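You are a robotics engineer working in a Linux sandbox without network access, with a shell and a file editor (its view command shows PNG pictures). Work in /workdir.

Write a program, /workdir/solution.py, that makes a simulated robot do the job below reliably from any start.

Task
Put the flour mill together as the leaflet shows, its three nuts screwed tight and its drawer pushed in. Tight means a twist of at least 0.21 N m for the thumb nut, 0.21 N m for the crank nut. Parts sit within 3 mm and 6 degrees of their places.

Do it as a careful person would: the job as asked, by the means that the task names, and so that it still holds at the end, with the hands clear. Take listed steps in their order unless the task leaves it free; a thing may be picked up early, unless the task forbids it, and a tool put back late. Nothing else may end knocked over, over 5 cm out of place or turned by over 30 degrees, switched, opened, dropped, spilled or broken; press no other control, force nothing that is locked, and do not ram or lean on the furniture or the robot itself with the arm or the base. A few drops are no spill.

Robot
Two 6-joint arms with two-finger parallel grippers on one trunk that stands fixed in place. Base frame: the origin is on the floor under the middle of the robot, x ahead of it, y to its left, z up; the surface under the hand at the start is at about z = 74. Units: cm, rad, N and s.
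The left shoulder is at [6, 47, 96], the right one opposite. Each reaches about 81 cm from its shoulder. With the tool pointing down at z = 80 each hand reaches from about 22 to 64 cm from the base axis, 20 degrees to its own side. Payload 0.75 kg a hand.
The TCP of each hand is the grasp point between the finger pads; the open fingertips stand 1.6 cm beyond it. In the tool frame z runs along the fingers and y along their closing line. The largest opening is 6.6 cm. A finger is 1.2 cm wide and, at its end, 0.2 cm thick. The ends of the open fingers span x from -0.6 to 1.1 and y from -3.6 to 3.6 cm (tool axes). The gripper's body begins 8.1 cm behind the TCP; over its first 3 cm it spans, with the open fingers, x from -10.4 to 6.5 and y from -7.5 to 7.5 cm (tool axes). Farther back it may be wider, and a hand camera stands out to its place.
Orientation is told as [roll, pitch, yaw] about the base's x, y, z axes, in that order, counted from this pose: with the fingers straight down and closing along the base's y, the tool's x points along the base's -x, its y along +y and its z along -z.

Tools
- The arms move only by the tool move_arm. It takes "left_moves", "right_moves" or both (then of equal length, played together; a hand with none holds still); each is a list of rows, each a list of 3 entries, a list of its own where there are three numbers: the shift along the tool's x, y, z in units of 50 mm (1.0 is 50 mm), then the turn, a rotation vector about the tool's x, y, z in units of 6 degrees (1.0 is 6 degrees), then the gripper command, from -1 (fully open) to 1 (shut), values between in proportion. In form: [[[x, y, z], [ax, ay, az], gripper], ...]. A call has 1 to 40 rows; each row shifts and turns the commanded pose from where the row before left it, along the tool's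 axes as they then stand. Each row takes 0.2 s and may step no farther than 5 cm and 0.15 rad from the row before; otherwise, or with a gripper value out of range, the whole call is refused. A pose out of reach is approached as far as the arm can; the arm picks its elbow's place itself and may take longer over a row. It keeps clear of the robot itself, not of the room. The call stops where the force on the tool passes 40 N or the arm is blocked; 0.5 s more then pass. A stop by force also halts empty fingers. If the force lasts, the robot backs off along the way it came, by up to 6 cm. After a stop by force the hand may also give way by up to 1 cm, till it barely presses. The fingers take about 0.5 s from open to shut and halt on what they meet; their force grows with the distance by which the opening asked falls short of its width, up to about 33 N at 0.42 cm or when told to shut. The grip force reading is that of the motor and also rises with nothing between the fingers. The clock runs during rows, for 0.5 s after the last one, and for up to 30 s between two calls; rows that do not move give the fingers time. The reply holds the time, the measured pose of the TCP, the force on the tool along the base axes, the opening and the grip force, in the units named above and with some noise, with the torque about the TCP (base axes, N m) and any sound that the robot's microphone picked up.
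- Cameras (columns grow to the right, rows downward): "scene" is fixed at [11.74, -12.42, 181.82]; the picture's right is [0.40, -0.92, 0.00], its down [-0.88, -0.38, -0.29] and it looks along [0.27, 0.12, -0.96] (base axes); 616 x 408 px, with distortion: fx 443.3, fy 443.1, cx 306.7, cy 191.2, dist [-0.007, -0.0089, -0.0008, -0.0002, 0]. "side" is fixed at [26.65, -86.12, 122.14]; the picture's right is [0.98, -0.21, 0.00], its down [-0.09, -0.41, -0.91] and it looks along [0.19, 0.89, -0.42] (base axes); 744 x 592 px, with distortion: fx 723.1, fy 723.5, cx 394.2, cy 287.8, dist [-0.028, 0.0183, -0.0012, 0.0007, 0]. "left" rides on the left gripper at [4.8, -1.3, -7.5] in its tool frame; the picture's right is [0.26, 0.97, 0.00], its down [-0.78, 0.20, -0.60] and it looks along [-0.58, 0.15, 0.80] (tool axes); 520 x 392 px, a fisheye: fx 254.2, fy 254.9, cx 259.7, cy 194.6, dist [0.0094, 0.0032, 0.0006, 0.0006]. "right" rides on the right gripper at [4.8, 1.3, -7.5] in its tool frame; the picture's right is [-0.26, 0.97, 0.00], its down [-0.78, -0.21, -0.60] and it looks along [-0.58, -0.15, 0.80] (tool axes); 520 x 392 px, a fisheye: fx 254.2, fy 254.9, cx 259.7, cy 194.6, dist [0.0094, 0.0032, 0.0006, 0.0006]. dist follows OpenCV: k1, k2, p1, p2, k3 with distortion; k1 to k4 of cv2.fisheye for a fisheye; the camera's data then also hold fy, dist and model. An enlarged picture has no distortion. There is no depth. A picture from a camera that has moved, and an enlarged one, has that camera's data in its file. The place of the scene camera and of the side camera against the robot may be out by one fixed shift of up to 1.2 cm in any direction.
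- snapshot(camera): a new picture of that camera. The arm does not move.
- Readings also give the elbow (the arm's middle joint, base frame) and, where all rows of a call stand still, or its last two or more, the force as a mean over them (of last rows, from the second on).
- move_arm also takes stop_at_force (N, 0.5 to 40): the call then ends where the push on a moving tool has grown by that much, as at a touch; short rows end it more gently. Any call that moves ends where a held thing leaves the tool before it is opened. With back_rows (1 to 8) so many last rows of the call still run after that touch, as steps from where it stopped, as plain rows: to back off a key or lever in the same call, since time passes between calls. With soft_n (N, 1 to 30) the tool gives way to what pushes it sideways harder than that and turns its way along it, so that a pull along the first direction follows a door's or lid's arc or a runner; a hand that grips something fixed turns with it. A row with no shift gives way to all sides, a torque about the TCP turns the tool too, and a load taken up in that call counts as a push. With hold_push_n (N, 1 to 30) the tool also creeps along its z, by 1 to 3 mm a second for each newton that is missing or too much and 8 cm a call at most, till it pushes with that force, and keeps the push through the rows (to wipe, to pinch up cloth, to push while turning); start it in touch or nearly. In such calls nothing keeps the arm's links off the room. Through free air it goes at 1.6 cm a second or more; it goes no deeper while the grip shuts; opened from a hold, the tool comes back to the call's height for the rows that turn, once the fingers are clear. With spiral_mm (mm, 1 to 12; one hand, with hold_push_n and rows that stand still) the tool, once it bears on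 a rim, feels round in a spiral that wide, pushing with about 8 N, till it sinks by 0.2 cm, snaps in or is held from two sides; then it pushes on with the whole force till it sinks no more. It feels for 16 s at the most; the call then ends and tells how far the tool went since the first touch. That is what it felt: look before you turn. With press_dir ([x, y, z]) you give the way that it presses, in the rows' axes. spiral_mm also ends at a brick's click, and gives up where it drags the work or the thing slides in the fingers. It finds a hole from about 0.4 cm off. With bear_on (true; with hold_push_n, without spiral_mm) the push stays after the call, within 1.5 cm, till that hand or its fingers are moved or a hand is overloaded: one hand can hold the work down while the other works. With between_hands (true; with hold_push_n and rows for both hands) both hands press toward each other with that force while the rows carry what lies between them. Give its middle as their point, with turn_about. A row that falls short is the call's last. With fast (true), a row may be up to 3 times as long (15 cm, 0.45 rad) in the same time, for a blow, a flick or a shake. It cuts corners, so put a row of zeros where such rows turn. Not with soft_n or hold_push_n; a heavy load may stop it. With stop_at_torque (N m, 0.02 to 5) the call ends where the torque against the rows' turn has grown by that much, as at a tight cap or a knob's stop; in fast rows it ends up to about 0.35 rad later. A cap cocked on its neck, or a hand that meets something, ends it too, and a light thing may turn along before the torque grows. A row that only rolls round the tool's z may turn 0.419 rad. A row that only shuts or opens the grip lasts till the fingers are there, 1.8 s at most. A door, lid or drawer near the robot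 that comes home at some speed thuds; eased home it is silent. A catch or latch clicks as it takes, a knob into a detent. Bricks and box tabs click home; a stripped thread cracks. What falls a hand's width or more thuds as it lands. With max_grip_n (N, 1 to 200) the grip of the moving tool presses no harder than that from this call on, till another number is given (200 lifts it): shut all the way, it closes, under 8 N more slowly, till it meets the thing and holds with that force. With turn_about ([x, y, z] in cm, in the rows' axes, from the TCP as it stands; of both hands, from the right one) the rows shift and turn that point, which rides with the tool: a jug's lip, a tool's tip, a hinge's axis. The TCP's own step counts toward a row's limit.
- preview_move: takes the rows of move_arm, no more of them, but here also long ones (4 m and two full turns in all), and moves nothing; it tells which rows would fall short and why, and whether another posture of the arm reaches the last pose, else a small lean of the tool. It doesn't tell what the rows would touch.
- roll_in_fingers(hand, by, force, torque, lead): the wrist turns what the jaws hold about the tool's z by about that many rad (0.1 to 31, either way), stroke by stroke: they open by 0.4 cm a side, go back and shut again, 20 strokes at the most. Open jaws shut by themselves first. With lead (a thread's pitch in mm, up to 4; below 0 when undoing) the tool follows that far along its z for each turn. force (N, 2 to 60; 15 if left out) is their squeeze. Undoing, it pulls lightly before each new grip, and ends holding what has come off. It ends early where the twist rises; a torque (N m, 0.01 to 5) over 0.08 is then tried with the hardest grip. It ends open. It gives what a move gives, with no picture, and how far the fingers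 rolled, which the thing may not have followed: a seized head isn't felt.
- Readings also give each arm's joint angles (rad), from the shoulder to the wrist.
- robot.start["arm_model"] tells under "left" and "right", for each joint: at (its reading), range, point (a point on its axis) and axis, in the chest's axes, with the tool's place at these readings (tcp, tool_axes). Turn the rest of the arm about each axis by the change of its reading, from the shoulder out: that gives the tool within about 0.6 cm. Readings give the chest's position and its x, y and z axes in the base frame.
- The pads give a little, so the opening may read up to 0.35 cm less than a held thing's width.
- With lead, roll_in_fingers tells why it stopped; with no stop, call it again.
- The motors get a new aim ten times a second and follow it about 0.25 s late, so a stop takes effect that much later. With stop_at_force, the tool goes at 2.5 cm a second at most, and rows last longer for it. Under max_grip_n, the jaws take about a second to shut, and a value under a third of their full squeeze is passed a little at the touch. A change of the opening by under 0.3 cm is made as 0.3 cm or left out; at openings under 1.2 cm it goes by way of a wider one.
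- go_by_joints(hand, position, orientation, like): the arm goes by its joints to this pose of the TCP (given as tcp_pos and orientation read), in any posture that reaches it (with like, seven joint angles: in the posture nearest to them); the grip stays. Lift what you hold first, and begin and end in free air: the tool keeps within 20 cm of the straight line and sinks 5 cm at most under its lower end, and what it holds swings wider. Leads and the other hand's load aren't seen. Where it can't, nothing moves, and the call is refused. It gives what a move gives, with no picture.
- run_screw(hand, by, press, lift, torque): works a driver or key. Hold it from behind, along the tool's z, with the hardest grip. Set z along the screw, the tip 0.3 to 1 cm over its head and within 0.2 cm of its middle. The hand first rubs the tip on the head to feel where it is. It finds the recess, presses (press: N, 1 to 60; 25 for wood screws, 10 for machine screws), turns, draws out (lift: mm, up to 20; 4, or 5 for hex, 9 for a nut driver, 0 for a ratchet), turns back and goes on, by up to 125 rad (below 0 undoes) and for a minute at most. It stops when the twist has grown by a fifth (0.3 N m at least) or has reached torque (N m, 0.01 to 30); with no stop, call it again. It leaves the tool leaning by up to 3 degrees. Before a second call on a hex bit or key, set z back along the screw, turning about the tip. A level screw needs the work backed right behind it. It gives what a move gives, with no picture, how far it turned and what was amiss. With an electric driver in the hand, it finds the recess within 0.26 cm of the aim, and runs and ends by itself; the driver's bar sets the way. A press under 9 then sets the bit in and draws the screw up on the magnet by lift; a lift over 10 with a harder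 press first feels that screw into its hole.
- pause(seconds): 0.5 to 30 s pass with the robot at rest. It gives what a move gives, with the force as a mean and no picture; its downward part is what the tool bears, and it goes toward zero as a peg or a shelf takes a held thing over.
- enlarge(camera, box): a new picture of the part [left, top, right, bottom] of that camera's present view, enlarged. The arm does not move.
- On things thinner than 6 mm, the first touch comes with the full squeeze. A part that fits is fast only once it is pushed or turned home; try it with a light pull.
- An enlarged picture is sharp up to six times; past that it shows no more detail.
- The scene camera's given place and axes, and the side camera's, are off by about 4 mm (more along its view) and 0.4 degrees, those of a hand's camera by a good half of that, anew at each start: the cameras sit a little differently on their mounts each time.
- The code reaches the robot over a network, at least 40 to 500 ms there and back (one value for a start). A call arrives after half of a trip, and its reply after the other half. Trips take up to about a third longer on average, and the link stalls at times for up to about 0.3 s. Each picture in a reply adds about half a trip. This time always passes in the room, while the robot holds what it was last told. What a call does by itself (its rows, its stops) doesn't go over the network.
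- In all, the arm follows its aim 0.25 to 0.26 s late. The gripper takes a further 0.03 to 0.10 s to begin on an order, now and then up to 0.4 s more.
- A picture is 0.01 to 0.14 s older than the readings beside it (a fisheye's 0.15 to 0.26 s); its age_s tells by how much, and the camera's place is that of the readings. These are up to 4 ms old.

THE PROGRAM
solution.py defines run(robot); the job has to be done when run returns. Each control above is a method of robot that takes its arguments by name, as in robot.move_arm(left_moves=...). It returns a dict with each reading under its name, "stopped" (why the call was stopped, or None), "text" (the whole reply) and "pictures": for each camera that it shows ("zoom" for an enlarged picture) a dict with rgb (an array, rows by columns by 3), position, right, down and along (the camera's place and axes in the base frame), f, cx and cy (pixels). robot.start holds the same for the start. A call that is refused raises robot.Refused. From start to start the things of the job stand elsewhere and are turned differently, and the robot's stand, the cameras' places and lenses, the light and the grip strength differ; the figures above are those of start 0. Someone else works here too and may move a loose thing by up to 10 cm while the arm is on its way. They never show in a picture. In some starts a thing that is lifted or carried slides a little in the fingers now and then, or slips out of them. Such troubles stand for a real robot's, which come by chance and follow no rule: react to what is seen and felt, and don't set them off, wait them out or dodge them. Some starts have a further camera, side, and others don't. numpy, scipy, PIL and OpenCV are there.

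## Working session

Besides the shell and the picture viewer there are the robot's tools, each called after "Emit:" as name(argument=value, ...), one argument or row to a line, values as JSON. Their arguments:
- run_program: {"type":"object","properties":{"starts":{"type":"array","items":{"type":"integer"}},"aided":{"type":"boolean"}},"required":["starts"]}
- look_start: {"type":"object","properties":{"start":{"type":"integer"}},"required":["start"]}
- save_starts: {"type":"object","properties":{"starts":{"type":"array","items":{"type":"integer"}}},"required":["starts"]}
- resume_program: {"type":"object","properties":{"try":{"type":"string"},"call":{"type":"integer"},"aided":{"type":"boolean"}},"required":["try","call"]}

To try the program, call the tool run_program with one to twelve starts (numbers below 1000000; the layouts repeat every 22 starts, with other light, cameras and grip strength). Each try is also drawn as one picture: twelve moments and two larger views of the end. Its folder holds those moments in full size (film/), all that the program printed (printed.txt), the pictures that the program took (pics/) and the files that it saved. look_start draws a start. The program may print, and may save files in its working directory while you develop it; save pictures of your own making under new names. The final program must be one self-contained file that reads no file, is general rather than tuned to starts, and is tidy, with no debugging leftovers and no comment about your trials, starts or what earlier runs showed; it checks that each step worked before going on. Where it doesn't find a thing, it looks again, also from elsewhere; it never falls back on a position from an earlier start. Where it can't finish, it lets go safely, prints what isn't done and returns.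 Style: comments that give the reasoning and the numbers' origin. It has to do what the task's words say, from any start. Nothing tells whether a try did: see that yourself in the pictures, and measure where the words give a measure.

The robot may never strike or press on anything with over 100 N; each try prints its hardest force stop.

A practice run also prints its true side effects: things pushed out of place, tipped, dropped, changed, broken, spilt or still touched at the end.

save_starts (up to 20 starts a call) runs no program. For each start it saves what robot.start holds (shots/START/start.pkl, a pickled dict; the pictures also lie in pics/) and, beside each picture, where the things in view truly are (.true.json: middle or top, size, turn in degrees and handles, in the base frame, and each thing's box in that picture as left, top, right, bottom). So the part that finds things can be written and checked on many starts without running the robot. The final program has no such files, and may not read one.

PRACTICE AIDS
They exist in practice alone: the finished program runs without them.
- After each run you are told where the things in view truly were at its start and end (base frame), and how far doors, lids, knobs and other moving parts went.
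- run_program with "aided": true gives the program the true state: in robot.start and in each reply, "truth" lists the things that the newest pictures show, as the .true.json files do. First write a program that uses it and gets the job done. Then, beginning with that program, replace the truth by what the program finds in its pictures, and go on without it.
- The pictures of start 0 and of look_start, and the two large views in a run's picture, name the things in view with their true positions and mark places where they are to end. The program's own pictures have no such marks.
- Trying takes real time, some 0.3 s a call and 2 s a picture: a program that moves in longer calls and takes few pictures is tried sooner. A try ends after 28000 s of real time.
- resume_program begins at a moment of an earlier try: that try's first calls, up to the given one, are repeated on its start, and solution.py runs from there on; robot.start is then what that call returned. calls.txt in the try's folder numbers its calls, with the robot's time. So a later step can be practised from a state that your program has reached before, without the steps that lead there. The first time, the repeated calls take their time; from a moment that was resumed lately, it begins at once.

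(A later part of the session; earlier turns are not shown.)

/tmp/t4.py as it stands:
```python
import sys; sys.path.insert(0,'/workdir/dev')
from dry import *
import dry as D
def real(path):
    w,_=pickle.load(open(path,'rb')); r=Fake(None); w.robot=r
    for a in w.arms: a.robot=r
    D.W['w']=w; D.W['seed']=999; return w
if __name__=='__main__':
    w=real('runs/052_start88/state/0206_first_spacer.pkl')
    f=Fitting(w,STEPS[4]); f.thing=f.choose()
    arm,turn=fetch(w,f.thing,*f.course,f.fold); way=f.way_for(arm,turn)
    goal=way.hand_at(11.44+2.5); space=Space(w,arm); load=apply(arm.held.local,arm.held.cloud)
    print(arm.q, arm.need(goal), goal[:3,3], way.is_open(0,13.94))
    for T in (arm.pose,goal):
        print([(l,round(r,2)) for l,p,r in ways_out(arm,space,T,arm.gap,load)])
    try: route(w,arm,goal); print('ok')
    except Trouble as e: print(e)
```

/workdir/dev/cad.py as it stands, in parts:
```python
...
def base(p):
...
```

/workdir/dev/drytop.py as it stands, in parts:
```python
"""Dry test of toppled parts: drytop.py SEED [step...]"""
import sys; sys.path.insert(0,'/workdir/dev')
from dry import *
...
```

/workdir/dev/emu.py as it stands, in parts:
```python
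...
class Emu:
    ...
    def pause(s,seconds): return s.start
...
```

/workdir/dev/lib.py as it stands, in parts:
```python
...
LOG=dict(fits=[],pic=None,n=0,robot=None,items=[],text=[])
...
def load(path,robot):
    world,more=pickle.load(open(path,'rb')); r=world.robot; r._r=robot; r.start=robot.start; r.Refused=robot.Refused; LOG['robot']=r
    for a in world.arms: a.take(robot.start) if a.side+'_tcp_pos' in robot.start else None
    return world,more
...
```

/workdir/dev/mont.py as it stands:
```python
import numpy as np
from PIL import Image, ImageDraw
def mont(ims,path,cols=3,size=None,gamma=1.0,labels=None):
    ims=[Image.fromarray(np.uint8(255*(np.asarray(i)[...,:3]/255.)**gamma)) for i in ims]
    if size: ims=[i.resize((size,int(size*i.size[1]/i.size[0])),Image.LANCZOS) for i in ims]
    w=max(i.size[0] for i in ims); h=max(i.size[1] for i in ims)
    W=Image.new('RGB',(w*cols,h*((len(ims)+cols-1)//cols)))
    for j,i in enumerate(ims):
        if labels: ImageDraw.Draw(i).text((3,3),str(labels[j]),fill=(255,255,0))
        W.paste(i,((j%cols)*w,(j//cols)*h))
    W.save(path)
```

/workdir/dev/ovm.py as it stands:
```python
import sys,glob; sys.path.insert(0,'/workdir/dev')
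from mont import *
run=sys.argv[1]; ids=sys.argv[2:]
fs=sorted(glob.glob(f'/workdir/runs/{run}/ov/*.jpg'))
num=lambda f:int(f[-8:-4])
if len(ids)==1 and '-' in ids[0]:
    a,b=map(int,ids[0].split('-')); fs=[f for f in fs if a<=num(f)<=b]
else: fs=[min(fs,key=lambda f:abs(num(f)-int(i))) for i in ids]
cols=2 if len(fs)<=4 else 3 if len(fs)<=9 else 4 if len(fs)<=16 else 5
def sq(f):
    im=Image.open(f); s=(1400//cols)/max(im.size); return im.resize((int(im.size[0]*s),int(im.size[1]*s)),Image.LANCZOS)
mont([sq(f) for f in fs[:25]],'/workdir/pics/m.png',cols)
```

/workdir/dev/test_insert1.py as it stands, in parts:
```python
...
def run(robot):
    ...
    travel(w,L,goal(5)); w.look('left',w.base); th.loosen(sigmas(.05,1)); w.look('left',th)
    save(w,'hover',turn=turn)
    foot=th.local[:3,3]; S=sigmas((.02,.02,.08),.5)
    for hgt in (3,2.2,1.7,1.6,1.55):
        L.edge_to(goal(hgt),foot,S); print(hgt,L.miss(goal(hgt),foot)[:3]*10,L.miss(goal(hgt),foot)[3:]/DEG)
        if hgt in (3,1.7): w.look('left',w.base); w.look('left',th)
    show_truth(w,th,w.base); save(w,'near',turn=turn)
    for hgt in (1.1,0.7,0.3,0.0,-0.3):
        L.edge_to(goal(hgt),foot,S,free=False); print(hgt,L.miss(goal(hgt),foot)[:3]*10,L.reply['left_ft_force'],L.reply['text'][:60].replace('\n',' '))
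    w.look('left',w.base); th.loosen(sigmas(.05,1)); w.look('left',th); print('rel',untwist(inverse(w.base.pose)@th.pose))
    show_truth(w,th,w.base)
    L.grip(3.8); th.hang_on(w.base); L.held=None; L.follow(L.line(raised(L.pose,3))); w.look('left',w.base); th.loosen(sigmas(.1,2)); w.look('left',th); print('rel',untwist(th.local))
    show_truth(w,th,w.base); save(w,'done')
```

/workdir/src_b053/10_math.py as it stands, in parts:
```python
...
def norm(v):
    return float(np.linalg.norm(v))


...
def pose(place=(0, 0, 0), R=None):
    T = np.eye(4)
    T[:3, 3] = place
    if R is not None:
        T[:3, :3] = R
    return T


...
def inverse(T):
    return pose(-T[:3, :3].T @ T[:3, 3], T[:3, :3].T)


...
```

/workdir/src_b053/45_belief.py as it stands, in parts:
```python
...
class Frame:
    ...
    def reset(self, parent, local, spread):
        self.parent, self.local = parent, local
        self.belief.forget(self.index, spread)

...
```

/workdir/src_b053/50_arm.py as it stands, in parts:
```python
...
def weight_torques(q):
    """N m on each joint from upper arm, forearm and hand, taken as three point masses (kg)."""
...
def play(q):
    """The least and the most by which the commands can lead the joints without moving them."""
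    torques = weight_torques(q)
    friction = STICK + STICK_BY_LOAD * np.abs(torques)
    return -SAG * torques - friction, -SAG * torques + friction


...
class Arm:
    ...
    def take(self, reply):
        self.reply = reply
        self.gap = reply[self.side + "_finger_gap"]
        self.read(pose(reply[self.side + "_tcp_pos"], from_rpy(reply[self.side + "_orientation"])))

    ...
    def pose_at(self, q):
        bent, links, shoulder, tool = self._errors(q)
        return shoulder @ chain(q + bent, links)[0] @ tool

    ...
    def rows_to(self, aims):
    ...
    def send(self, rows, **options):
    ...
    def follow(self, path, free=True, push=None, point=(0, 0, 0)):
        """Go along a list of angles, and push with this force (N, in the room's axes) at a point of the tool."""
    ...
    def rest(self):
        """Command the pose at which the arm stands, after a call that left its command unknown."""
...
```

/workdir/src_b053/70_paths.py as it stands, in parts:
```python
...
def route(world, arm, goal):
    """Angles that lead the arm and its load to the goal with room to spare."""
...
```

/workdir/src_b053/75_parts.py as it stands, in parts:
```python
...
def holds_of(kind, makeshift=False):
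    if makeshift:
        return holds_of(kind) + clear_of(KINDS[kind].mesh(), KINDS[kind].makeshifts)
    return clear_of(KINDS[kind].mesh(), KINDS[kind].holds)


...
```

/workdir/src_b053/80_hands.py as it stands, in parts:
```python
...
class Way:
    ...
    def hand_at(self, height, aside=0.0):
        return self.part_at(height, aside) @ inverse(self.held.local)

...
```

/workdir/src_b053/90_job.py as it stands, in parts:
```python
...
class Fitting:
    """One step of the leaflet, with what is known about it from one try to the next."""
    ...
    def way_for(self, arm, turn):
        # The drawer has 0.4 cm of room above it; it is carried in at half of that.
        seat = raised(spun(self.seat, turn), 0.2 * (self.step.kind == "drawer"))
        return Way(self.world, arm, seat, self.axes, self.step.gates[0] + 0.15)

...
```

```bash
cd /workdir; awk '/##### drawer/{f=1} f' runs/053_start89/log.txt | sed -n 22,75p | cut -c1-150; python3 dev/ovm.py 053_start89 1298-1327
```

```text
      sink 8.87 -> 7.37 push 2 [-0.64 -0.3   8.82] [-0.09  1.85  0.66] [-15.4, -18.0, 3.6]
      sink 8.82 -> 7.32 push 3 [-0.65 -0.27  8.72] [0.5  2.03 1.15] [-17.1, -14.7, 4.3]
      sink 8.72 -> 7.22 push 4 [-0.72 -0.02  8.32] [1.52 3.06 1.6 ] [-14.3, -0.8, -5.3]
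      sink 8.32 -> 6.82 push 6 [-0.67  0.4   7.12] [3.28 4.73 2.68] [-16.6, -13.0, 0.8]
      sink 7.12 -> 5.62 push 6 [-0.73  0.59  5.73] [3.69 4.84 2.58] [-16.7, -10.0, 1.9]
      sink 5.73 -> 4.30 push 3 [-1.18  0.17  5.79] [1.15 3.55 1.49] [-17.9, -18.0, 4.3]
!! the drawer is forced off its way call 1312 clock 2267.1
      truth: flour drawer [36.2, 4.6, 77.5] yaw -81.0 tilt 2
drawer: the drawer is forced off its way; trying again
   fit 1315 drawer    ri f 254 sup 0.12 odd 1.0 n  593 d [ 0.  -0.   0.   0.   0.1 -0. ] 0.05s
   fit 1315 drawer    ri f 254 sup 0.25 odd 2.9 n  595 d [ 2.3 -4.8 -5.6 -5.9 -1.6 -3.9] 0.07s
   fit 1319 board     ri f 254 sup 0.71 odd 0.1 n   52 d [ 0.   0.   0.1 -0.  -0.   0. ] 0.03s
   fit 1319 mill      ri f 254 sup 0.55 odd 0.6 n  451 d [-0.3  0.1 -0.2  0.   0.   0. ] 0.11s
   fit 1320 drawer    ri f 308 sup 0.14 odd 3.2 n  812 d [ 0.5 -0.1 -0.1 -0.1  0.3 -0.6] 0.09s
   fit 1320 drawer    ri f 308 sup 0.21 odd 7.1 n  776 d [ 2.  -4.6 -5.9 -6.2 -1.2 -1.5] 0.08s
   fit 1320 drawer    ri f 308 sup 0.36 odd 7.6 n  485 d [ 2.  31.5 20.4 -4.6 -0.9 -6.4] 0.08s
!! the drawer is not seen in the hand call 1320 clock 2276.9
      truth: flour drawer [31.5, 2.9, 77.2] yaw -85.0 tilt 1
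drawer: the drawer is not seen in the hand; trying again
   fit 1323 drawer    ri f 254 sup 0.15 odd 3.2 n  766 d [ 0.5 -0.2 -0.1  0.2  0.6 -0. ] 0.05s
   fit 1323 drawer    ri f 254 sup 0.20 odd 3.5 n  648 d [ 2.4  4.7 -7.4 -8.6 -1.4  0.1] 0.07s
   fit 1326 board     ri f 254 sup 0.71 odd 0.1 n   54 d [-0.   0.  -0.1 -0.   0.   0. ] 0.03s
   fit 1326 mill      ri f 254 sup 0.57 odd 0.3 n  444 d [-0.  0.  0.  0.  0. -0.] 0.12s
   fit 1327 drawer    ri f 308 sup 0.14 odd 2.7 n  813 d [ 0.8 -0.   0.2 -0.1  0.   0.1] 0.08s
   fit 1327 drawer    ri f 308 sup 0.23 odd 7.0 n  778 d [-0.6 -4.7 -5.8 -6.4 -0.   2.9] 0.06s
   fit 1327 drawer    ri f 308 sup 0.27 odd 8.4 n  501 d [-0.4 35.3 21.8 -0.8  2.1  9.4] 0.07s
!! the drawer is not seen in the hand call 1327 clock 2285.4
      truth: flour drawer [31.5, 3.3, 77.4] yaw -85.0 tilt 1
drawer: the drawer is not seen in the hand; trying again
   fit 1330 drawer    ri f 254 sup 0.15 odd 3.5 n  766 d [ 0.8 -0.2 -0.   0.4  0.5  0.6] 0.09s
   fit 1330 drawer    ri f 254 sup 0.20 odd 4.4 n  668 d [  2.2 -11.8  -0.6  -9.6   1.6   1.2] 0.08s
   fit 1333 board     ri f 254 sup 0.71 odd 0.7 n   53 d [-0.1  0.  -0.3  0.   0.  -0. ] 0.03s
   fit 1333 mill      ri f 254 sup 0.56 odd 0.6 n  450 d [-0.   0.1 -0.1  0.   0.  -0. ] 0.12s
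   fit 1334 drawer    ri f 308 sup 0.13 odd 1.7 n  815 d [ 0.5 -0.1  0.   0.   0.4 -0.2] 0.10s
   fit 1334 drawer    ri f 308 sup 0.20 odd 6.8 n  776 d [ 1.3 -4.7 -5.8 -6.3 -0.4 -1.1] 0.07s
   fit 1334 drawer    ri f 308 sup 0.27 odd 8.3 n  501 d [-1.  34.7 22.3 -0.6  2.1  9.8] 0.08s
!! the drawer is not seen in the hand call 1334 clock 2294.1
drawer: the drawer is not seen in the hand; trying again
   fit 1337 drawer    ri f 254 sup 0.15 odd 3.4 n  760 d [ 0.6 -0.4  0.   0.1  1.   0.9] 0.10s
   fit 1337 drawer    ri f 254 sup 0.20 odd 3.3 n  651 d [ 2.9  3.9 -6.9 -8.9 -1.1  0.5] 0.08s
   fit 1340 board     ri f 254 sup 0.72 odd 0.7 n   54 d [ 0.1 -0.   0.3 -0.  -0.   0. ] 0.03s
   fit 1340 mill      ri f 254 sup 0.56 odd 0.5 n  442 d [ 0.   0.1  0.1  0.  -0.  -0. ] 0.11s
   fit 1341 drawer    ri f 308 sup 0.12 odd 7.2 n  832 d [-0.2  1.2  2.2  2.2  0.3  0.4] 0.10s
   fit 1341 drawer    ri f 308 sup 0.21 odd 6.9 n  769 d [ 2.1 -4.5 -6.  -6.2 -0.5 -1.1] 0.08s
!! the drawer is not seen in the hand call 1341 clock 2302.8
drawer: the drawer is not seen in the hand; trying again
   fit 1344 drawer    ri f 254 sup 0.15 odd 6.2 n  792 d [0.  0.8 1.9 2.3 0.2 0.2] 0.08s
   fit 1344 drawer    ri f 254 sup 0.21 odd 4.5 n  666 d [  2.  -12.1  -0.4  -9.7   0.8   1.3] 0.08s
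   fit 1347 board     ri f 254 sup 0.71 odd 0.1 n   53 d [-0. -0. -0.  0.  0. -0.] 0.03s
   fit 1347 mill      ri f 254 sup 0.58 odd 0.3 n  445 d [-0.1  0.1  0.   0.   0.  -0. ] 0.11s
   fit 1348 drawer    ri f 308 sup 0.14 odd 2.1 n  815 d [ 0.8 -0.3 -0.  -0.1 -0.2 -0.6] 0.10s
   fit 1348 drawer    ri f 308 sup 0.23 odd 6.8 n  784 d [-0.5 -5.3 -5.4 -6.4 -0.   2.9] 0.08s
!! the drawer is not seen in the hand call 1348 clock 2311.5
drawer: the drawer is not seen in the hand; trying again
```

View /workdir/pics/m.png

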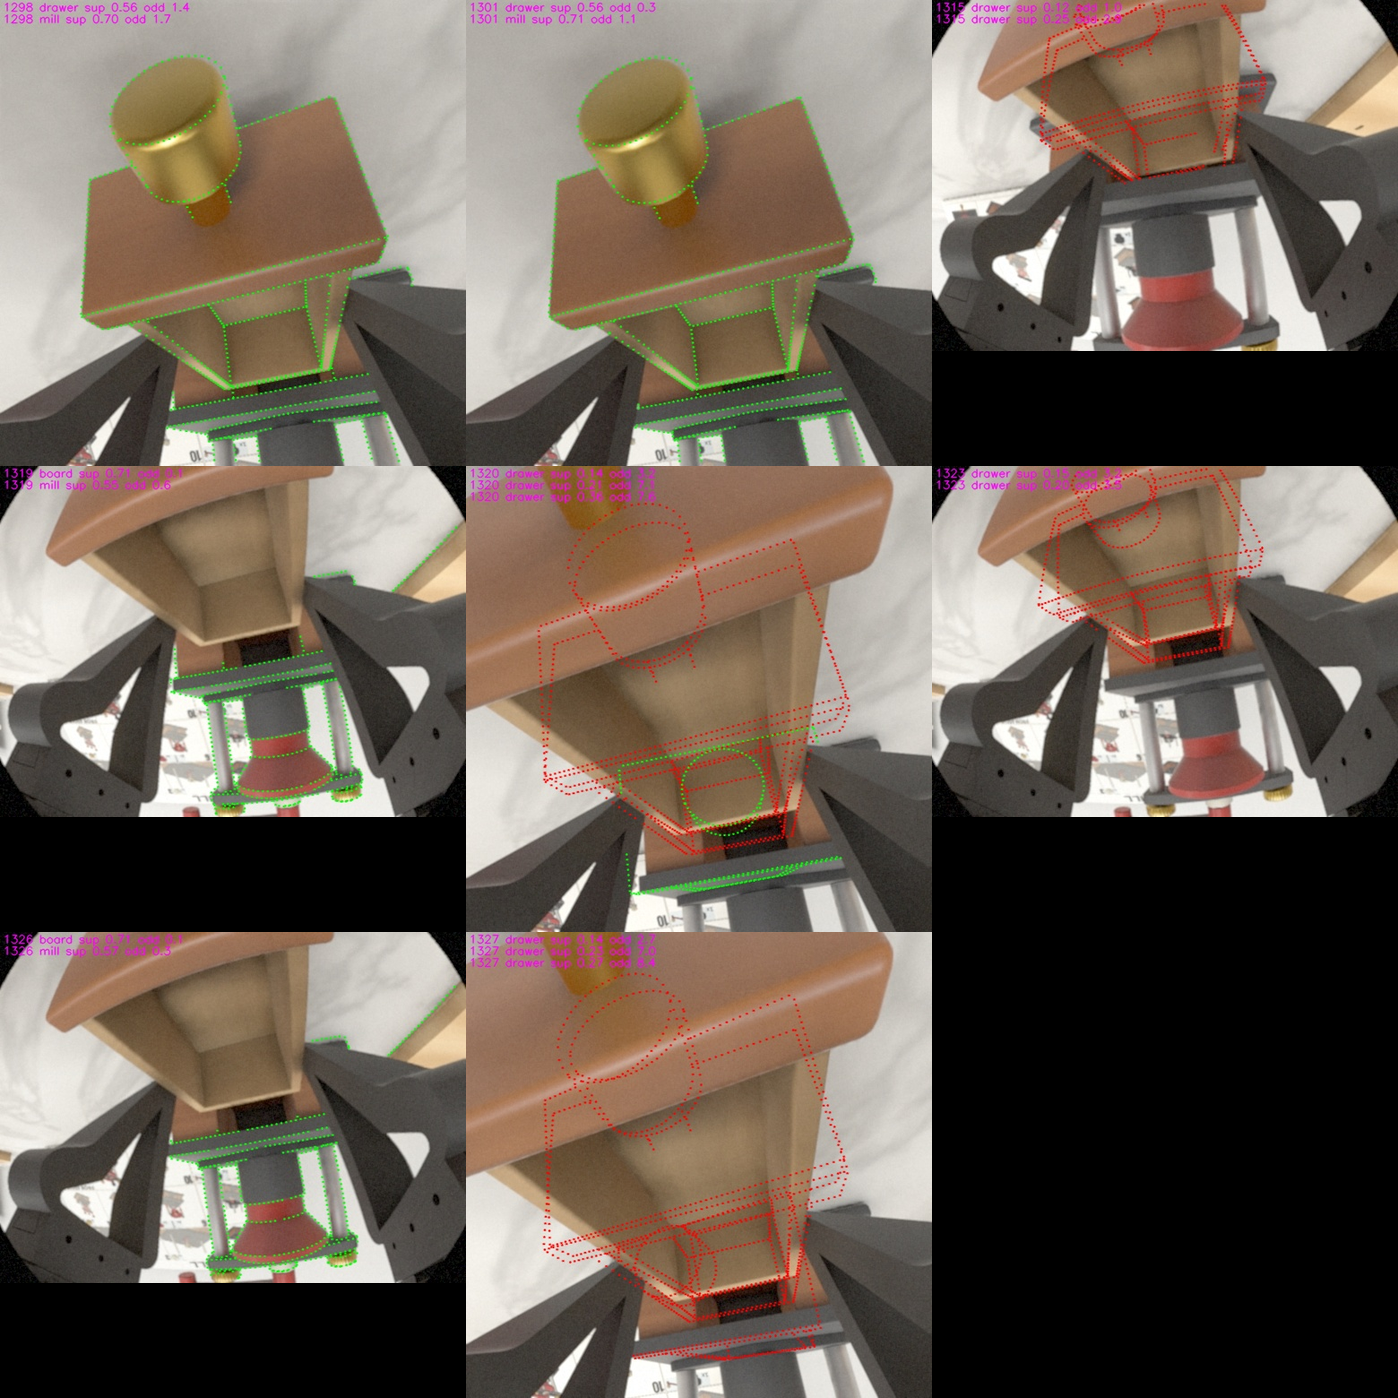

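```bash
cd /workdir; awk '/##### burr housing/{f=1} f' runs/053_start103/log.txt | grep -v '   fit' | cut -c1-330 | head -50; sed -n 225,262p runs/053_start103/calls.txt | cut -c1-220
```

```text
##### burr housing clock 241.2 cpu 63
== saved 166 burr_housing clock 241.2
  aside housing [ 40. -12.] 68 0
  take housing right (-120,42 toll 0.0) -0.75 0 0
!! the housing is not where it was call 173 clock 259.9
      truth: burr housing [45.6, -13.9, 76.3] yaw 94.0 tilt 0
burr housing: the housing is not where it was; trying again
    guess housing [ 43.61 -13.2   74.  ] 96 0 score 0.319 merit 0.70 colour 0.74 n 732
  aside housing [ 40. -12.] 68 0
  take housing right (60,42 toll 0.0) -0.7 180 180
      sink 0.74 -> 0.44 push 0 [0.09 0.16 0.59] [ 0.64 -0.15  0.01] [1.8, 2.5, -1.9]
      sink 0.59 -> 0.29 push 0 [0.01 0.01 0.24] [ 0.27  0.09 -0.04] [-5.9, -9.2, -0.7]
      sink 0.24 -> -0.06 push 0 [0.03 0.01 0.03] [ 0.21 -0.02 -0.07] [-5.3, -10.0, 0.9]
      sink 0.03 -> -0.27 push 0 [0.05 0.02 0.03] [ 0.14 -0.03  0.01] [-5.1, -6.7, 4.1]
  take housing left (-90,48 toll 0.3) -2.88 180 180
!! the left arm was stopped: stopped in row 5 (left hand): the force on the tool passed its limit at 40 N (the readings are from after the stop); the commanded pose is now the measured one call 240 clock 345.6
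      truth: burr housing [40.9, -10.3, 76.8] yaw 70.0 tilt 5
      truth: thumb nut [40.9, -3.2, 74.7] yaw -148.0 tilt 0
burr housing: the left arm was stopped: stopped in row 5 (left hand): the force on the tool passed its limit at 40 N (the readings are from after the stop); the commanded pose is now the measured one; trying again
!! the left arm was stopped: stopped in row 5 (left hand): the force on the tool passed its limit at 40 N (the readings are from after the stop); the commanded pose is now the measured one call 245 clock 350.9
      truth: burr housing [41.4, -8.2, 77.3] yaw 72.0 tilt 10
      truth: thumb nut [40.2, -2.5, 74.7] yaw -149.0 tilt 0
burr housing: the left arm was stopped: stopped in row 5 (left hand): the force on the tool passed its limit at 40 N (the readings are from after the stop); the commanded pose is now the measured one; trying again
!! the left arm was stopped: stopped in row 5 (left hand): the force on the tool passed its limit at 40 N (the readings are from after the stop); the commanded pose is now the measured one call 250 clock 356.1
      truth: burr housing [43.3, -5.9, 78.6] yaw 75.0 tilt 13
burr housing: the left arm was stopped: stopped in row 5 (left hand): the force on the tool passed its limit at 40 N (the readings are from after the stop); the commanded pose is now the measured one; trying again
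!! the left arm was stopped: stopped in row 5 (left hand): the force on the tool passed its limit at 40 N (the readings are from after the stop); the commanded pose is now the measured one call 255 clock 361.2
      truth: burr housing [44.6, -4.1, 80.0] yaw 78.0 tilt 16
burr housing: the left arm was stopped: stopped in row 5 (left hand): the force on the tool passed its limit at 40 N (the readings are from after the stop); the commanded pose is now the measured one; trying again
!! the left arm was stopped: stopped in row 3 (left hand): the force on the tool passed its limit at 40 N (the readings are from after the stop); the commanded pose is now the measured one call 260 clock 366.1
      truth: burr housing [43.4, -3.1, 78.5] yaw 79.0 tilt 18
burr housing: the left arm was stopped: stopped in row 3 (left hand): the force on the tool passed its limit at 40 N (the readings are from after the stop); the commanded pose is now the measured one; trying again
!! the left arm was stopped: stopped in row 5 (left hand): the force on the tool passed its limit at 40 N (the readings are from after the stop); the commanded pose is now the measured one call 265 clock 371.2
      truth: burr housing [44.2, -1.7, 79.2] yaw 80.0 tilt 20
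burr housing: the left arm was stopped: stopped in row 5 (left hand): the force on the tool passed its limit at 40 N (the readings are from after the stop); the commanded pose is now the measured one; trying again
!! the left arm was stopped: stopped in row 4 (left hand): the force on the tool passed its limit at 40 N (the readings are from after the stop); the commanded pose is now the measured one call 270 clock 376.2
      truth: burr housing [43.4, -1.1, 78.8] yaw 81.0 tilt 22
Stopped: the left arm was stopped: stopped in row 4 (left hand): the force on the tool passed its limit at 40 N (the readings are from after the stop); the commanded pose is now the measured one. Not done: burr housing, first spacer, second spacer, hopper, bridge, upper bushing, first thumb nut, second thumb nut, crank, crank nu
!! the left arm was stopped: stopped in row 4 (left hand): the force on the tool passed its limit at 40 N (the readings are from after the stop); the commanded pose is now the measured one call 275 clock 381.6
      truth: burr housing [41.0, -0.8, 78.9] yaw 80.0 tilt 20
      truth: thumb nut [40.1, -1.6, 74.7] yaw -147.0 tilt 0
calls 275 clock 381.6 cpu 88
225 329.2 s snapshot
226 329.7 s enlarge
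227 331.4 s move_arm
228 332.5 s pause
229 332.6 s enlarge
230 334.2 s move_arm
231 335.2 s move_arm
232 336.1 s move_arm
233 337.3 s move_arm
234 338.3 s move_arm
235 339.6 s move_arm
236 341.4 s move_arm
237 342.5 s pause
238 342.7 s snapshot
239 344.8 s move_arm
240 345.6 s go_by_joints
241 346.6 s move_arm
242 347.7 s pause
243 347.8 s snapshot
244 350.0 s move_arm
245 350.9 s go_by_joints
246 351.9 s move_arm
247 353.0 s pause
248 353.1 s snapshot
249 355.2 s move_arm
250 356.1 s go_by_joints
251 357.1 s move_arm
252 358.2 s pause
253 358.3 s snapshot
254 360.4 s move_arm
255 361.2 s go_by_joints
256 362.2 s move_arm
257 363.3 s pause
258 363.6 s snapshot
259 365.3 s move_arm
260 366.1 s go_by_joints
261 367.1 s move_arm
262 368.2 s pause
```

```bash
cd /workdir; awk '/##### crank nut/{f=1} f' runs/053_start100/log.txt | grep -v '   fit' | cut -c1-200 | head -40;  grep -n "base move\|aside\|##### " runs/053_start100/log.txt | cut -c1-200; ls runs/053_start100/state
```

```text
##### crank nut clock 1979.0 cpu 177
== saved 1304 crank_nut clock 1979.0
  take crank nut left (22,35 toll 0.0) -0.65 315 0
  gate 1.05
      over [ 0.04 -0.05  1.72] [ 0.14 -0.01 -0.15]
      over [-0.07  0.02  1.46] [-0.01  0.11 -0.07]
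      sink 1.46 -> 1.16 push 0 [-0.04  0.04  1.1 ] [ 0.04 -0.05 -0.07] [2.9, -2.5, 3.3]
      sink 1.10 -> 0.80 push 0 [0.01 0.05 0.74] [-0.06  0.05  0.14] [-3.7, 3.4, 0.3]
      sink 0.74 -> 0.40 push 0 [0.11 0.12 0.7 ] [ 0.13 -0.32  0.1 ] [5.8, -5.3, 9.9]
      sink 0.70 -> 0.40 push 2 [0.03 0.09 0.7 ] [ 0.07 -0.37 -0.22] [12.0, -10.1, 4.1]
      sink 0.70 -> 0.40 push 3 [-0.04  0.07  0.71] [ 0.02 -0.17  0.12] [-5.8, 6.9, 7.2]
   seat [-0.04  0.07  0.71] [ 0.02 -0.17  0.12]
   check crank nut 0.07 0.12 0.7 0.4 0
!! the crank cannot be turned to its place call 1336 clock 2021.9
      truth: crank nut [54.7, 4.9, 96.3] yaw 164.0 tilt 1
crank nut: the crank cannot be turned to its place; trying again
!! the crank cannot be turned to its place call 1336 clock 2021.9
crank nut: the crank cannot be turned to its place; trying again
!! the crank cannot be turned to its place call 1336 clock 2021.9
crank nut: the crank cannot be turned to its place; trying again
!! the crank cannot be turned to its place call 1336 clock 2021.9
crank nut: the crank cannot be turned to its place; trying again
!! the crank cannot be turned to its place call 1336 clock 2021.9
crank nut: the crank cannot be turned to its place; trying again
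!! the crank cannot be turned to its place call 1336 clock 2021.9
crank nut: the crank cannot be turned to its place; trying again
!! the crank cannot be turned to its place call 1336 clock 2021.9
crank nut: the crank cannot be turned to its place; trying again
!! the crank cannot be turned to its place call 1336 clock 2021.9
Stopped: the crank cannot be turned to its place. Not done: crank nut, drawer.
calls 1337 clock 2040.8 cpu 192
86:base move 8.9 1.0 [ 54.51   2.09 -66.86] []
114:##### lower bushing clock 140.7 cpu 64
151:##### spindle clock 203.1 cpu 66
183:##### cone burr clock 250.8 cpu 70
230:##### burr housing clock 320.7 cpu 85
232:  aside housing [ 49. -12.] 0 0
301:##### first spacer clock 465.3 cpu 122
303:  aside spacer [43. -9.] 0 0
356:##### second spacer clock 573.8 cpu 128
393:##### hopper clock 628.2 cpu 130
437:##### bridge clock 687.1 cpu 133
482:##### upper bushing clock 754.0 cpu 137
573:##### first thumb nut clock 874.1 cpu 141
711:##### second thumb nut clock 1244.9 cpu 151
713:  aside thumb nut [37.  9.] 0 0
889:##### crank clock 1886.6 cpu 170
891:  aside crank [40.    7.89] -90 0
939:##### crank nut clock 1979.0 cpu 177
0095_lower_bushing.pkl
0127_spindle.pkl
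0162_cone_burr.pkl
0207_burr_housing.pkl
0284_first_spacer.pkl
0357_second_spacer.pkl
0397_hopper.pkl
0440_bridge.pkl
0487_upper_bushing.pkl
0579_first_thumb_nut.pkl
0785_second_thumb_nut.pkl
1237_crank.pkl
1304_crank_nut.pkl
```

```bash
cd /workdir; ls runs/053_start103 runs/053_start103/film; ls runs/053_start103/pics | tail -12; cat runs/053_start103/printed.txt | cut -c1-600; cat /tmp/t7.py
```

```text
runs/053_start103:
calls.txt
film
film.png
log.txt
ov
pics
printed.txt
solution.py
state

runs/053_start103/film:
00_0s.png
01_19s.png
02_67s.png
03_84s.png
04_104s.png
05_131s.png
06_156s.png
07_195s.png
08_233s.png
09_269s.png
10_336s.png
11_382s.png
279_left.json
279_left.png
285_left.json
285_left.png
290_left.json
290_left.png
295_left.json
295_left.png
300_left.json
300_left.png
306_left.json
306_left.png
      truth: thumb nut [40.1, -1.6, 74.7] yaw -147.0 tilt 0
calls 275 clock 381.6 cpu 88
import sys,json,glob; sys.path.insert(0,'/tmp')
from t4 import *
def poses(run,w,side,lo,hi):
    arm=w.arms[side=='right']; cam=w.cameras[side]
    for f in sorted(glob.glob(f'/workdir/runs/{run}/pics/*.json'),key=lambda f:int(os.path.basename(f).split('_')[0])):
        n=int(os.path.basename(f).split('_')[0])
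        if not lo<=n<=hi or 'true' in f: continue
        d=json.load(open(f))
        if not f.endswith(side+'.json'): continue
        T=pose(d['position'],np.array([d['right'],d['down'],d['along']]).T)@inverse(cam.told)
        q=unchain(shifted(T,-arm.shoulder))[0]; sp=link_spine(arm,q)
        print(n,T[:3,3],q,'shelf %.1f'%(off_shelf(sp)-LINK_RADIUS),'elbow',sp[0],'wrist',sp[8], 'sv',np.linalg.svd(joint_slopes(q)/np.r_[30,30,30,1,1,1][:,None])[1][-1:].round(3))
if __name__=='__main__':
    w=real('runs/053_start103/state/0166_burr_housing.pkl')
    poses('053_start103',w,'left',250,310)
```

View /workdir/runs/053_start103/film/11_382s.png

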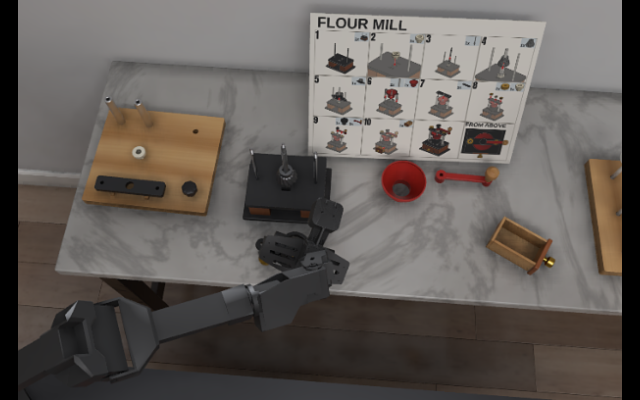

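```bash
cd /workdir; export OMP_NUM_THREADS=1; python3 /tmp/t7.py; python3 - <<'E'
import pickle,glob
s=pickle.load(open(glob.glob('shots/*/start.pkl')[0],'rb'))
for j in s['arm_model']['left']['joints'] if 'joints' in s['arm_model']['left'] else [s['arm_model']['left']]: print(j)
E
```

```text
255 [ 36.66 -11.32  82.38] [-1.26  1.15  0.87  0.98  0.74 -1.45] shelf 7.5 elbow [ 14.6   20.49 108.59] wrist [22.94 -5.2  95.53] sv [0.23]
269 [ 40.49 -12.24  78.6 ] [-1.2   1.35  0.58  0.85  0.8  -1.25] shelf 7.7 elbow [ 16.76  19.17 102.74] wrist [26.91 -7.06 92.29] sv [0.17]
274 [ 40.37 -10.99  78.9 ] [-1.2   1.34  0.56  0.78  0.89 -1.19] shelf 8.6 elbow [ 16.82  19.27 103.05] wrist [27.14 -7.18 93.38] sv [0.18]
279 [41.05 -9.07 79.43] [-1.18  1.33  0.54  0.73  0.99 -1.11] shelf 10.1 elbow [ 17.29  19.53 103.31] wrist [28.2  -7.02 94.59] sv [0.17]
285 [43.08 -6.63 80.29] [-1.14  1.32  0.51  0.7   1.08 -1.06] shelf 12.2 elbow [ 18.35  20.03 103.45] wrist [30.43 -6.33 95.74] sv [0.16]
290 [44.46 -5.04 82.06] [-1.12  1.32  0.45  0.68  1.18 -1.02] shelf 13.9 elbow [ 19.05  20.38 103.51] wrist [32.   -6.04 97.63] sv [0.15]
295 [43.32 -4.23 80.65] [-1.13  1.32  0.49  0.68  1.2  -1.03] shelf 13.1 elbow [ 18.73  20.24 103.57] wrist [31.26 -6.07 96.46] sv [0.16]
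300 [44.23 -2.79 81.22] [-1.1   1.32  0.47  0.66  1.25 -1.01] shelf 14.0 elbow [ 19.34  20.58 103.71] wrist [32.54 -5.56 97.18] sv [0.15]
306 [43.48 -2.22 80.85] [-1.11  1.31  0.49  0.66  1.29 -1.01] shelf 13.7 elbow [ 19.13  20.49 103.76] wrist [32.09 -5.68 96.89] sv [0.16]
{'at': [0.16389, 0.10123, 0.0, 1.42628, -0.00052, 1.63066, 0.16284], 'range': [[-3.05433, 3.05433], [-1.81514, 1.22173], [0.0, 0.0], [0.03491, 3.10669], [-3.05433, 3.05433], [-1.8326, 2.19911], [-3.05433, 3.05433]], 'point': [[6.0, 47.0, -4.81], [6.0, 47.0, 0.0], [6.0, 47.0, 0.0], [14.84, 45.54, 29.24], [34.55, 42.28, 30.11], [44.41, 40.65, 30.54], [44.24, 40.68, 20.07]], 'axis': [[0.0, 0.0, -1.0], [0.1631, 0.9866, 0.0], [0.0, 0.0, 0.0], [0.1631, 0.9866, 0.0], [-0.9857, 0.163, -0.0432], [0.1631, 0.9866, 0.0005], [0.0163, -0.0032, 0.9999]], 'slides': [False, False, False, False, False, False, False], 'tcp': [44.09, 40.71, 10.57], 'tool_axes': [[-0.9999, 0.0001, 0.0155], [0.0001, 1.0, 0.0032], [-0.0155, 0.0032, -0.9999]]}
```

```bash
cd /workdir; cat > solution.py <<'E'
import sys; sys.path.insert(0,'/workdir/dev')
from lib import *
import lib
def run(robot):
    w,_=load('/workdir/runs/053_start103/state/0166_burr_housing.pkl',robot); lib.LOG['robot']=None
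    r=w.robot; rep=r.pause(seconds=0.5)
    for a in w.arms: a.take(rep); a.aim=a.q+np.mean(play(a.q),0)
    arm=w.arms[0]; arm.opening=0; arm.rest()
    th=w.all('housing')[0]; hold=[h for h in holds_of('housing') if repr(h).startswith('(-90,48')][0]
    th.reset(arm,inverse(hold.hand),SLID[0]); arm.held=th
    f=Fitting(w,STEPS[3]); way=f.way_for(arm,math.pi); goal=way.hand_at(14.7)
    path=route(w,arm,goal); q0=arm.q.copy()
    print('start',q0,arm.pose[:3,3],'base',w.base.pose[:3,3]); 
    for q in path: print('  ',q,arm.pose_at(q)[:3,3])
    def say(tag): print(tag,arm.q,arm.pose[:3,3],'F',arm.reply['left_ft_force'],'M',arm.reply['left_moment'],'lead',(arm.aim-arm.q)*1000,flush=True)
    def go(tag,p):
        try: arm.follow(p); say(tag); return True
        except Trouble as t: print(tag,'STOP',str(t)[:90],arm.reply['text'][:10]); say(tag); return False
    def fine(p,n):
        p=[arm.q]+list(p); return [a+(b-a)*k/n for a,b in zip(p,p[1:]) for k in range(1,n+1)]
    for k,q in enumerate(path[:9]):
        if not go('step %d'%k,fine([q],3)): break
    def back():
        k=int(np.argmin([norm(q-arm.q) for q in path])); go('back',fine(path[:k][::-1]+[q0],3))
    back()
    for n in (3,2,1):
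        go('whole 1/%d'%n,fine(path,n)); back()
E
```

```text
(no output)
```

Emit:
resume_program(
  try="053_start103",
  call=238,
)

```text
start 103: the program ran to its end; ended at 361 s after 15 calls; force stops 4, the hardest at 40 N; side effects: fm shell is still touched; picture: runs/054_start103/film.png
truly, at the start (base frame, cm): flour mill base middle [54.3, 1.6, 83.5], turned -90.0 degrees; flour drawer middle [45.7, -44.6, 76.2], turned -29.0 degrees; bushing middle [60.1, 38.5, 76.9], turned -92.0 degrees; bushing middle [59.9, 32.5, 76.9], turned -92.0 degrees; spindle middle [66.5, 22.2, 82.1], turned -92.0 degrees; cone burr middle [59.1, 25.0, 77.6], turned -92.0 degrees; burr housing middle [46.9, -19.9, 76.3], turned 93.0 degrees; hopper middle [56.8, -21.2, 76.6], turned -96.0 degrees; spacer middle [67.6, 38.2, 80.4], turned -92.0 degrees; spacer middle [67.4, 32.2, 80.4], turned -92.0 degrees; bridge bar middle [52.4, 32.7, 77.2], turned -92.0 degrees; crank middle [60.2, -34.1, 76.9], turned -92.0 degrees; thumb nut middle [40.4, 4.5, 74.7], turned 142.0 degrees; thumb nut middle [41.0, -3.6, 74.7], turned -167.0 degrees; crank nut middle [52.5, 20.7, 77.3], turned 88.0 degrees; mill parts board middle [59.8, 29.5, 76.0], turned -92.0 degrees
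truly, at the end (base frame, cm): flour mill base middle [54.3, 1.6, 83.5], turned -90.0 degrees; flour drawer middle [45.7, -44.6, 76.2], turned -29.0 degrees; bushing middle [54.3, 1.5, 80.7], turned 5.0 degrees; bushing middle [59.9, 32.5, 76.9], turned -92.0 degrees; spindle middle [54.4, 1.5, 87.6], turned -42.0 degrees; cone burr middle [54.4, 1.5, 83.8], turned -132.0 degrees; burr housing middle [41.2, -11.5, 76.3], turned 68.0 degrees; hopper middle [56.8, -21.2, 76.6], turned -96.0 degrees; spacer middle [67.6, 38.2, 80.4], turned -92.0 degrees; spacer middle [67.4, 32.2, 80.4], turned -92.0 degrees; bridge bar middle [52.4, 32.7, 77.2], turned -92.0 degrees; crank middle [60.2, -34.1, 76.9], turned -92.0 degrees; thumb nut middle [40.4, 4.5, 74.7], turned 142.0 degrees; thumb nut middle [41.0, -3.6, 74.7], turned -166.0 degrees; crank nut middle [52.5, 20.7, 77.3], turned 88.0 degrees; flour mill leaflet middle [73.6, -22.4, 87.3], turned -88.0 degrees
1.06 -1.13] [44.52 -5.6  94.54]
   [-1.09  1.06  0.54  0.77  1.1  -1.12] [45.34 -4.21 96.88]
   [-1.08  1.02  0.53  0.77  1.14 -1.1 ] [46.05 -2.74 99.18]
   [-1.06  0.99  0.52  0.76  1.19 -1.09] [ 46.65  -1.2  101.44]
   [-1.04  0.95  0.51  0.75  1.23 -1.08] [ 47.14   0.41 103.65]
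   [-1.02  0.92  0.5   0.75  1.27 -1.07] [ 47.52   2.09 105.81]
   [-1.02  0.9   0.59  0.76  1.21 -1.12] [ 47.52   2.09 103.81]
   [-1.    0.95  0.56  0.76  1.19 -1.11] [ 49.01   2.11 102.48]
   [-0.98  0.99  0.52  0.75  1.17 -1.1 ] [ 50.5    2.13 101.15]
   [-0.95  1.04  0.47  0.74  1.16 -1.08] [51.99  2.14 99.82]
step 0 [-1.2   1.33  0.59  0.83  0.83 -1.22] [ 38.78 -10.59  78.56] F [8.3, -22.7, -14.7] M [-0.09, -0.07, -0.15] lead [  2.49 -43.94  -1.84   2.71   2.14   1.53]
step 1 STOP the left arm was stopped: stopped in row 3 (left hand): the force on the tool passed its l clock: 348
step 1 [-1.21  1.33  0.59  0.82  0.84 -1.26] [ 38.58 -10.43  78.43] F [2.2, -8.7, -2.1] M [-0.01, 0.16, 0.1] lead [  1.49 -27.13  -9.7   -2.39  -1.33  20.09]
back [-1.2   1.35  0.57  0.84  0.81 -1.26] [ 38.97 -11.06  78.31] F [-6.0, 13.3, 3.9] M [-0.07, 0.18, 0.1] lead [  2.5   -9.57 -12.77   6.81  -3.41  -1.82]
whole 1/3 STOP the left arm was stopped: stopped in row 8 (left hand): the force on the tool passed its l clock: 352
whole 1/3 [-1.2   1.33  0.6   0.8   0.84 -1.22] [ 38.62 -10.27  78.46] F [-0.4, -0.9, -2.2] M [-0.16, -0.02, -0.08] lead [ -0.6  -27.47  -4.65  10.22  -2.4   -2.85]
back [-1.2   1.35  0.57  0.85  0.81 -1.27] [ 39.03 -11.02  78.28] F [-3.8, 8.2, 2.6] M [0.04, 0.18, 0.12] lead [ -2.48  -9.48 -13.25   6.8   -3.41  -1.32]
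whole 1/2 STOP the left arm was stopped: stopped in row 6 (left hand): the force on the tool passed its l clock: 356
whole 1/2 [-1.2   1.33  0.59  0.81  0.84 -1.22] [ 38.57 -10.38  78.42] F [1.5, -4.3, -2.1] M [-0.15, 0.02, -0.06] lead [ -0.27 -27.82  -4.49   8.55  -2.88  -0.62]
back [-1.2   1.35  0.57  0.84  0.81 -1.26] [ 38.95 -11.    78.26] F [-4.9, 13.4, 3.3] M [-0.03, 0.19, 0.08] lead [  2.5   -9.36 -13.27   6.79  -3.42  -2.  ]
whole 1/1 STOP the left arm was stopped: stopped in row 4 (left hand): the force on the tool passed its l clock: 359
whole 1/1 [-1.2   1.34  0.58  0.81  0.84 -1.22] [ 38.86 -10.41  78.49] F [1.5, -4.8, -2.7] M [-0.03, -0.1, -0.03] lead [ -0.22 -26.65  -8.41   1.33   0.21   3.23]
back [-1.2   1.35  0.58  0.84  0.81 -1.26] [ 39.06 -10.91  78.2 ] F [-6.0, 13.4, 3.0] M [0.02, 0.07, 0.18] lead [ -2.5   -9.35 -13.53   6.78  -3.41  -2.2 ]
```

```bash
cd /workdir; head -14 runs/054_start103/printed.txt | cut -c1-200; cat runs/054_start103/calls.txt | tail -18; sed -n '/fit 22[0-9]/,/fit 243/p' runs/053_start103/log.txt | cut -c1-170 | head -30; python3 - <<'E'
import sys; sys.path.insert(0,'/tmp')
from t7 import *
w=real('runs/053_start103/state/0166_burr_housing.pkl')
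import glob
arm=w.arms[0]; cam=w.cameras['left']
for f in sorted(glob.glob('runs/053_start103/pics/2[5-7]*.json')):
    if 'true' in f: continue
    d=json.load(open(f)); print(f,np.round(d['position'],2))
E
```

```text
start [-1.2   1.35  0.58  0.85  0.8  -1.26] [ 38.98 -11.05  78.41] base [52.48  2.11 74.05]
   [-1.2   1.31  0.59  0.83  0.82 -1.23] [ 38.98 -11.05  80.41]
   [-1.2   1.27  0.59  0.81  0.85 -1.2 ] [ 38.98 -11.05  82.41]
   [-1.18  1.24  0.58  0.8   0.89 -1.18] [ 40.27 -10.18  84.88]
   [-1.17  1.2   0.58  0.8   0.93 -1.17] [41.47 -9.19 87.33]
   [-1.15  1.17  0.57  0.79  0.97 -1.16] [42.58 -8.09 89.76]
   [-1.13  1.13  0.56  0.78  1.02 -1.14] [43.6  -6.89 92.16]
   [-1.11  1.1   0.55  0.78  1.06 -1.13] [44.52 -5.6  94.54]
   [-1.09  1.06  0.54  0.77  1.1  -1.12] [45.34 -4.21 96.88]
   [-1.08  1.02  0.53  0.77  1.14 -1.1 ] [46.05 -2.74 99.18]
   [-1.06  0.99  0.52  0.76  1.19 -1.09] [ 46.65  -1.2  101.44]
   [-1.04  0.95  0.51  0.75  1.23 -1.08] [ 47.14   0.41 103.65]
   [-1.02  0.92  0.5   0.75  1.27 -1.07] [ 47.52   2.09 105.81]
   [-1.02  0.9   0.59  0.76  1.21 -1.12] [ 47.52   2.09 103.81]
236 341.4 s move_arm
237 342.5 s pause
238 342.7 s snapshot
239 343.9 s pause
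240 344.8 s go_by_joints
241 346.4 s move_arm
242 347.6 s move_arm
243 348.5 s go_by_joints
244 349.7 s move_arm
245 351.9 s move_arm
246 352.7 s go_by_joints
247 353.9 s move_arm
248 355.6 s move_arm
249 356.4 s go_by_joints
250 357.6 s move_arm
251 358.9 s move_arm
252 359.7 s go_by_joints
253 361.1 s move_arm
   fit 225 mill      le f 254 sup 0.62 odd 1.5 n  432 d [-2.   0.4 -0.1  0.   0.   0. ] 0.07s
   fit 225 housing   le f 254 sup 0.69 odd 2.5 n  526 d [-1.5  0.5  0.1 -0.1 -0.   0.2] 0.03s
   fit 225 crank     le f 254 sup 0.43 odd 0.7 n   23 d [ 0.8 -0.   0.3  0.  -0.   0.2] 0.01s
   fit 225 hopper    le f 254 sup 0.42 odd 0.9 n  298 d [ 0.6 -0.5 -0.1 -0.  -0.   0.6] 0.02s
   fit 225 thumb nut le f 254 sup 0.49 odd 5.9 n  157 d [ 3.3 -0.6  0.3  0.   0.1 -0.2] 0.01s
   fit 225 thumb nut le f 254 sup 0.60 odd 1.5 n  156 d [ 4.5 -0.4 -0.1 -0.   0.   0.2] 0.01s
   fit 225 thumb nut le f 254 sup 0.24 odd 0.1 n   20 d [ 0.1 -0.  -0.   0.   0.   0. ] 0.01s
   fit 225 thumb nut le f 254 sup 0.49 odd 1.1 n   29 d [ 3.4 -0.2  0.   0.   0.  -0.2] 0.01s
   fit 226 housing   le f 365 sup 0.68 odd 1.5 n  657 d [ 0.1  0.1  0.1 -0.   0.1  0.1] 0.04s
   fit 229 housing   le f 315 sup 0.65 odd 2.6 n  633 d [ 0.   0.7  1.1  0.1  0.1 -0. ] 0.06s
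   fit 238 housing   le f 254 sup 0.64 odd 1.1 n  613 d [ 0.7  1.  -0.6 -0.5  0.1  0.1] 0.08s
!! the left arm was stopped: stopped in row 5 (left hand): the force on the tool passed its limit at 40 N (the readings are from after the stop); the commanded pose is no
      truth: burr housing [40.9, -10.3, 76.8] yaw 70.0 tilt 5
      truth: thumb nut [40.9, -3.2, 74.7] yaw -148.0 tilt 0
burr housing: the left arm was stopped: stopped in row 5 (left hand): the force on the tool passed its limit at 40 N (the readings are from after the stop); the commanded
   fit 243 housing   le f 254 sup 0.57 odd 2.5 n  594 d [-0.  -0.2  0.1 -0.4  0.1 -0. ] 0.03s
runs/053_start103/pics/255_left.json [28.13 -8.78 83.75]
runs/053_start103/pics/256_zoom.json [28.13 -8.78 83.75]
runs/053_start103/pics/259_zoom.json [30.96 -9.92 81.3 ]
runs/053_start103/pics/269_left.json [31.93 -9.96 80.26]
runs/053_start103/pics/274_left.json [31.8  -9.15 81.01]
runs/053_start103/pics/279_left.json [32.49 -7.79 81.96]
```

```bash
cd /workdir; cat > solution.py <<'E'
import sys; sys.path.insert(0,'/workdir/dev')
from lib import *
import lib
np.set_printoptions(precision=3)
def run(robot):
    w,_=load('/workdir/runs/053_start103/state/0166_burr_housing.pkl',robot); lib.LOG['robot']=None
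    r=w.robot; rep=r.pause(seconds=0.5)
    for a in w.arms: a.take(rep); a.aim=a.q+np.mean(play(a.q),0)
    arm=w.arms[0]; arm.opening=0; arm.rest()
    print('w',weight_torques(arm.q),'play',play(arm.q))
    def say(tag): print(tag,arm.q[1:5],'z %.2f'%arm.pose[2,3],'F',arm.reply['left_ft_force'],'M',arm.reply['left_moment'],'lead',((arm.aim-arm.q)*1000).round()[1:5],flush=True)
    def step(d,tag):
        try: arm.send(arm.rows_to([arm.aim+np.array(d)/2,arm.aim+d])); say(tag); return True
        except Trouble as t: print(tag,'STOP'); say(tag); return False
    say('0')
    step([0,0,-0.02,0,0,0],'elbow')
    for k in range(9):
        if not step([0,-0.02,-0.003,0,0,0],'sh%d'%k): break
    for k in range(5):
        if not step([0,0,0.012,0,0,0],'el%d'%k): break
    for k in range(4):
        if not step([0,-0.02,0.02,0,0,0],'both%d'%k): break
E
```

```text
(no output)
```

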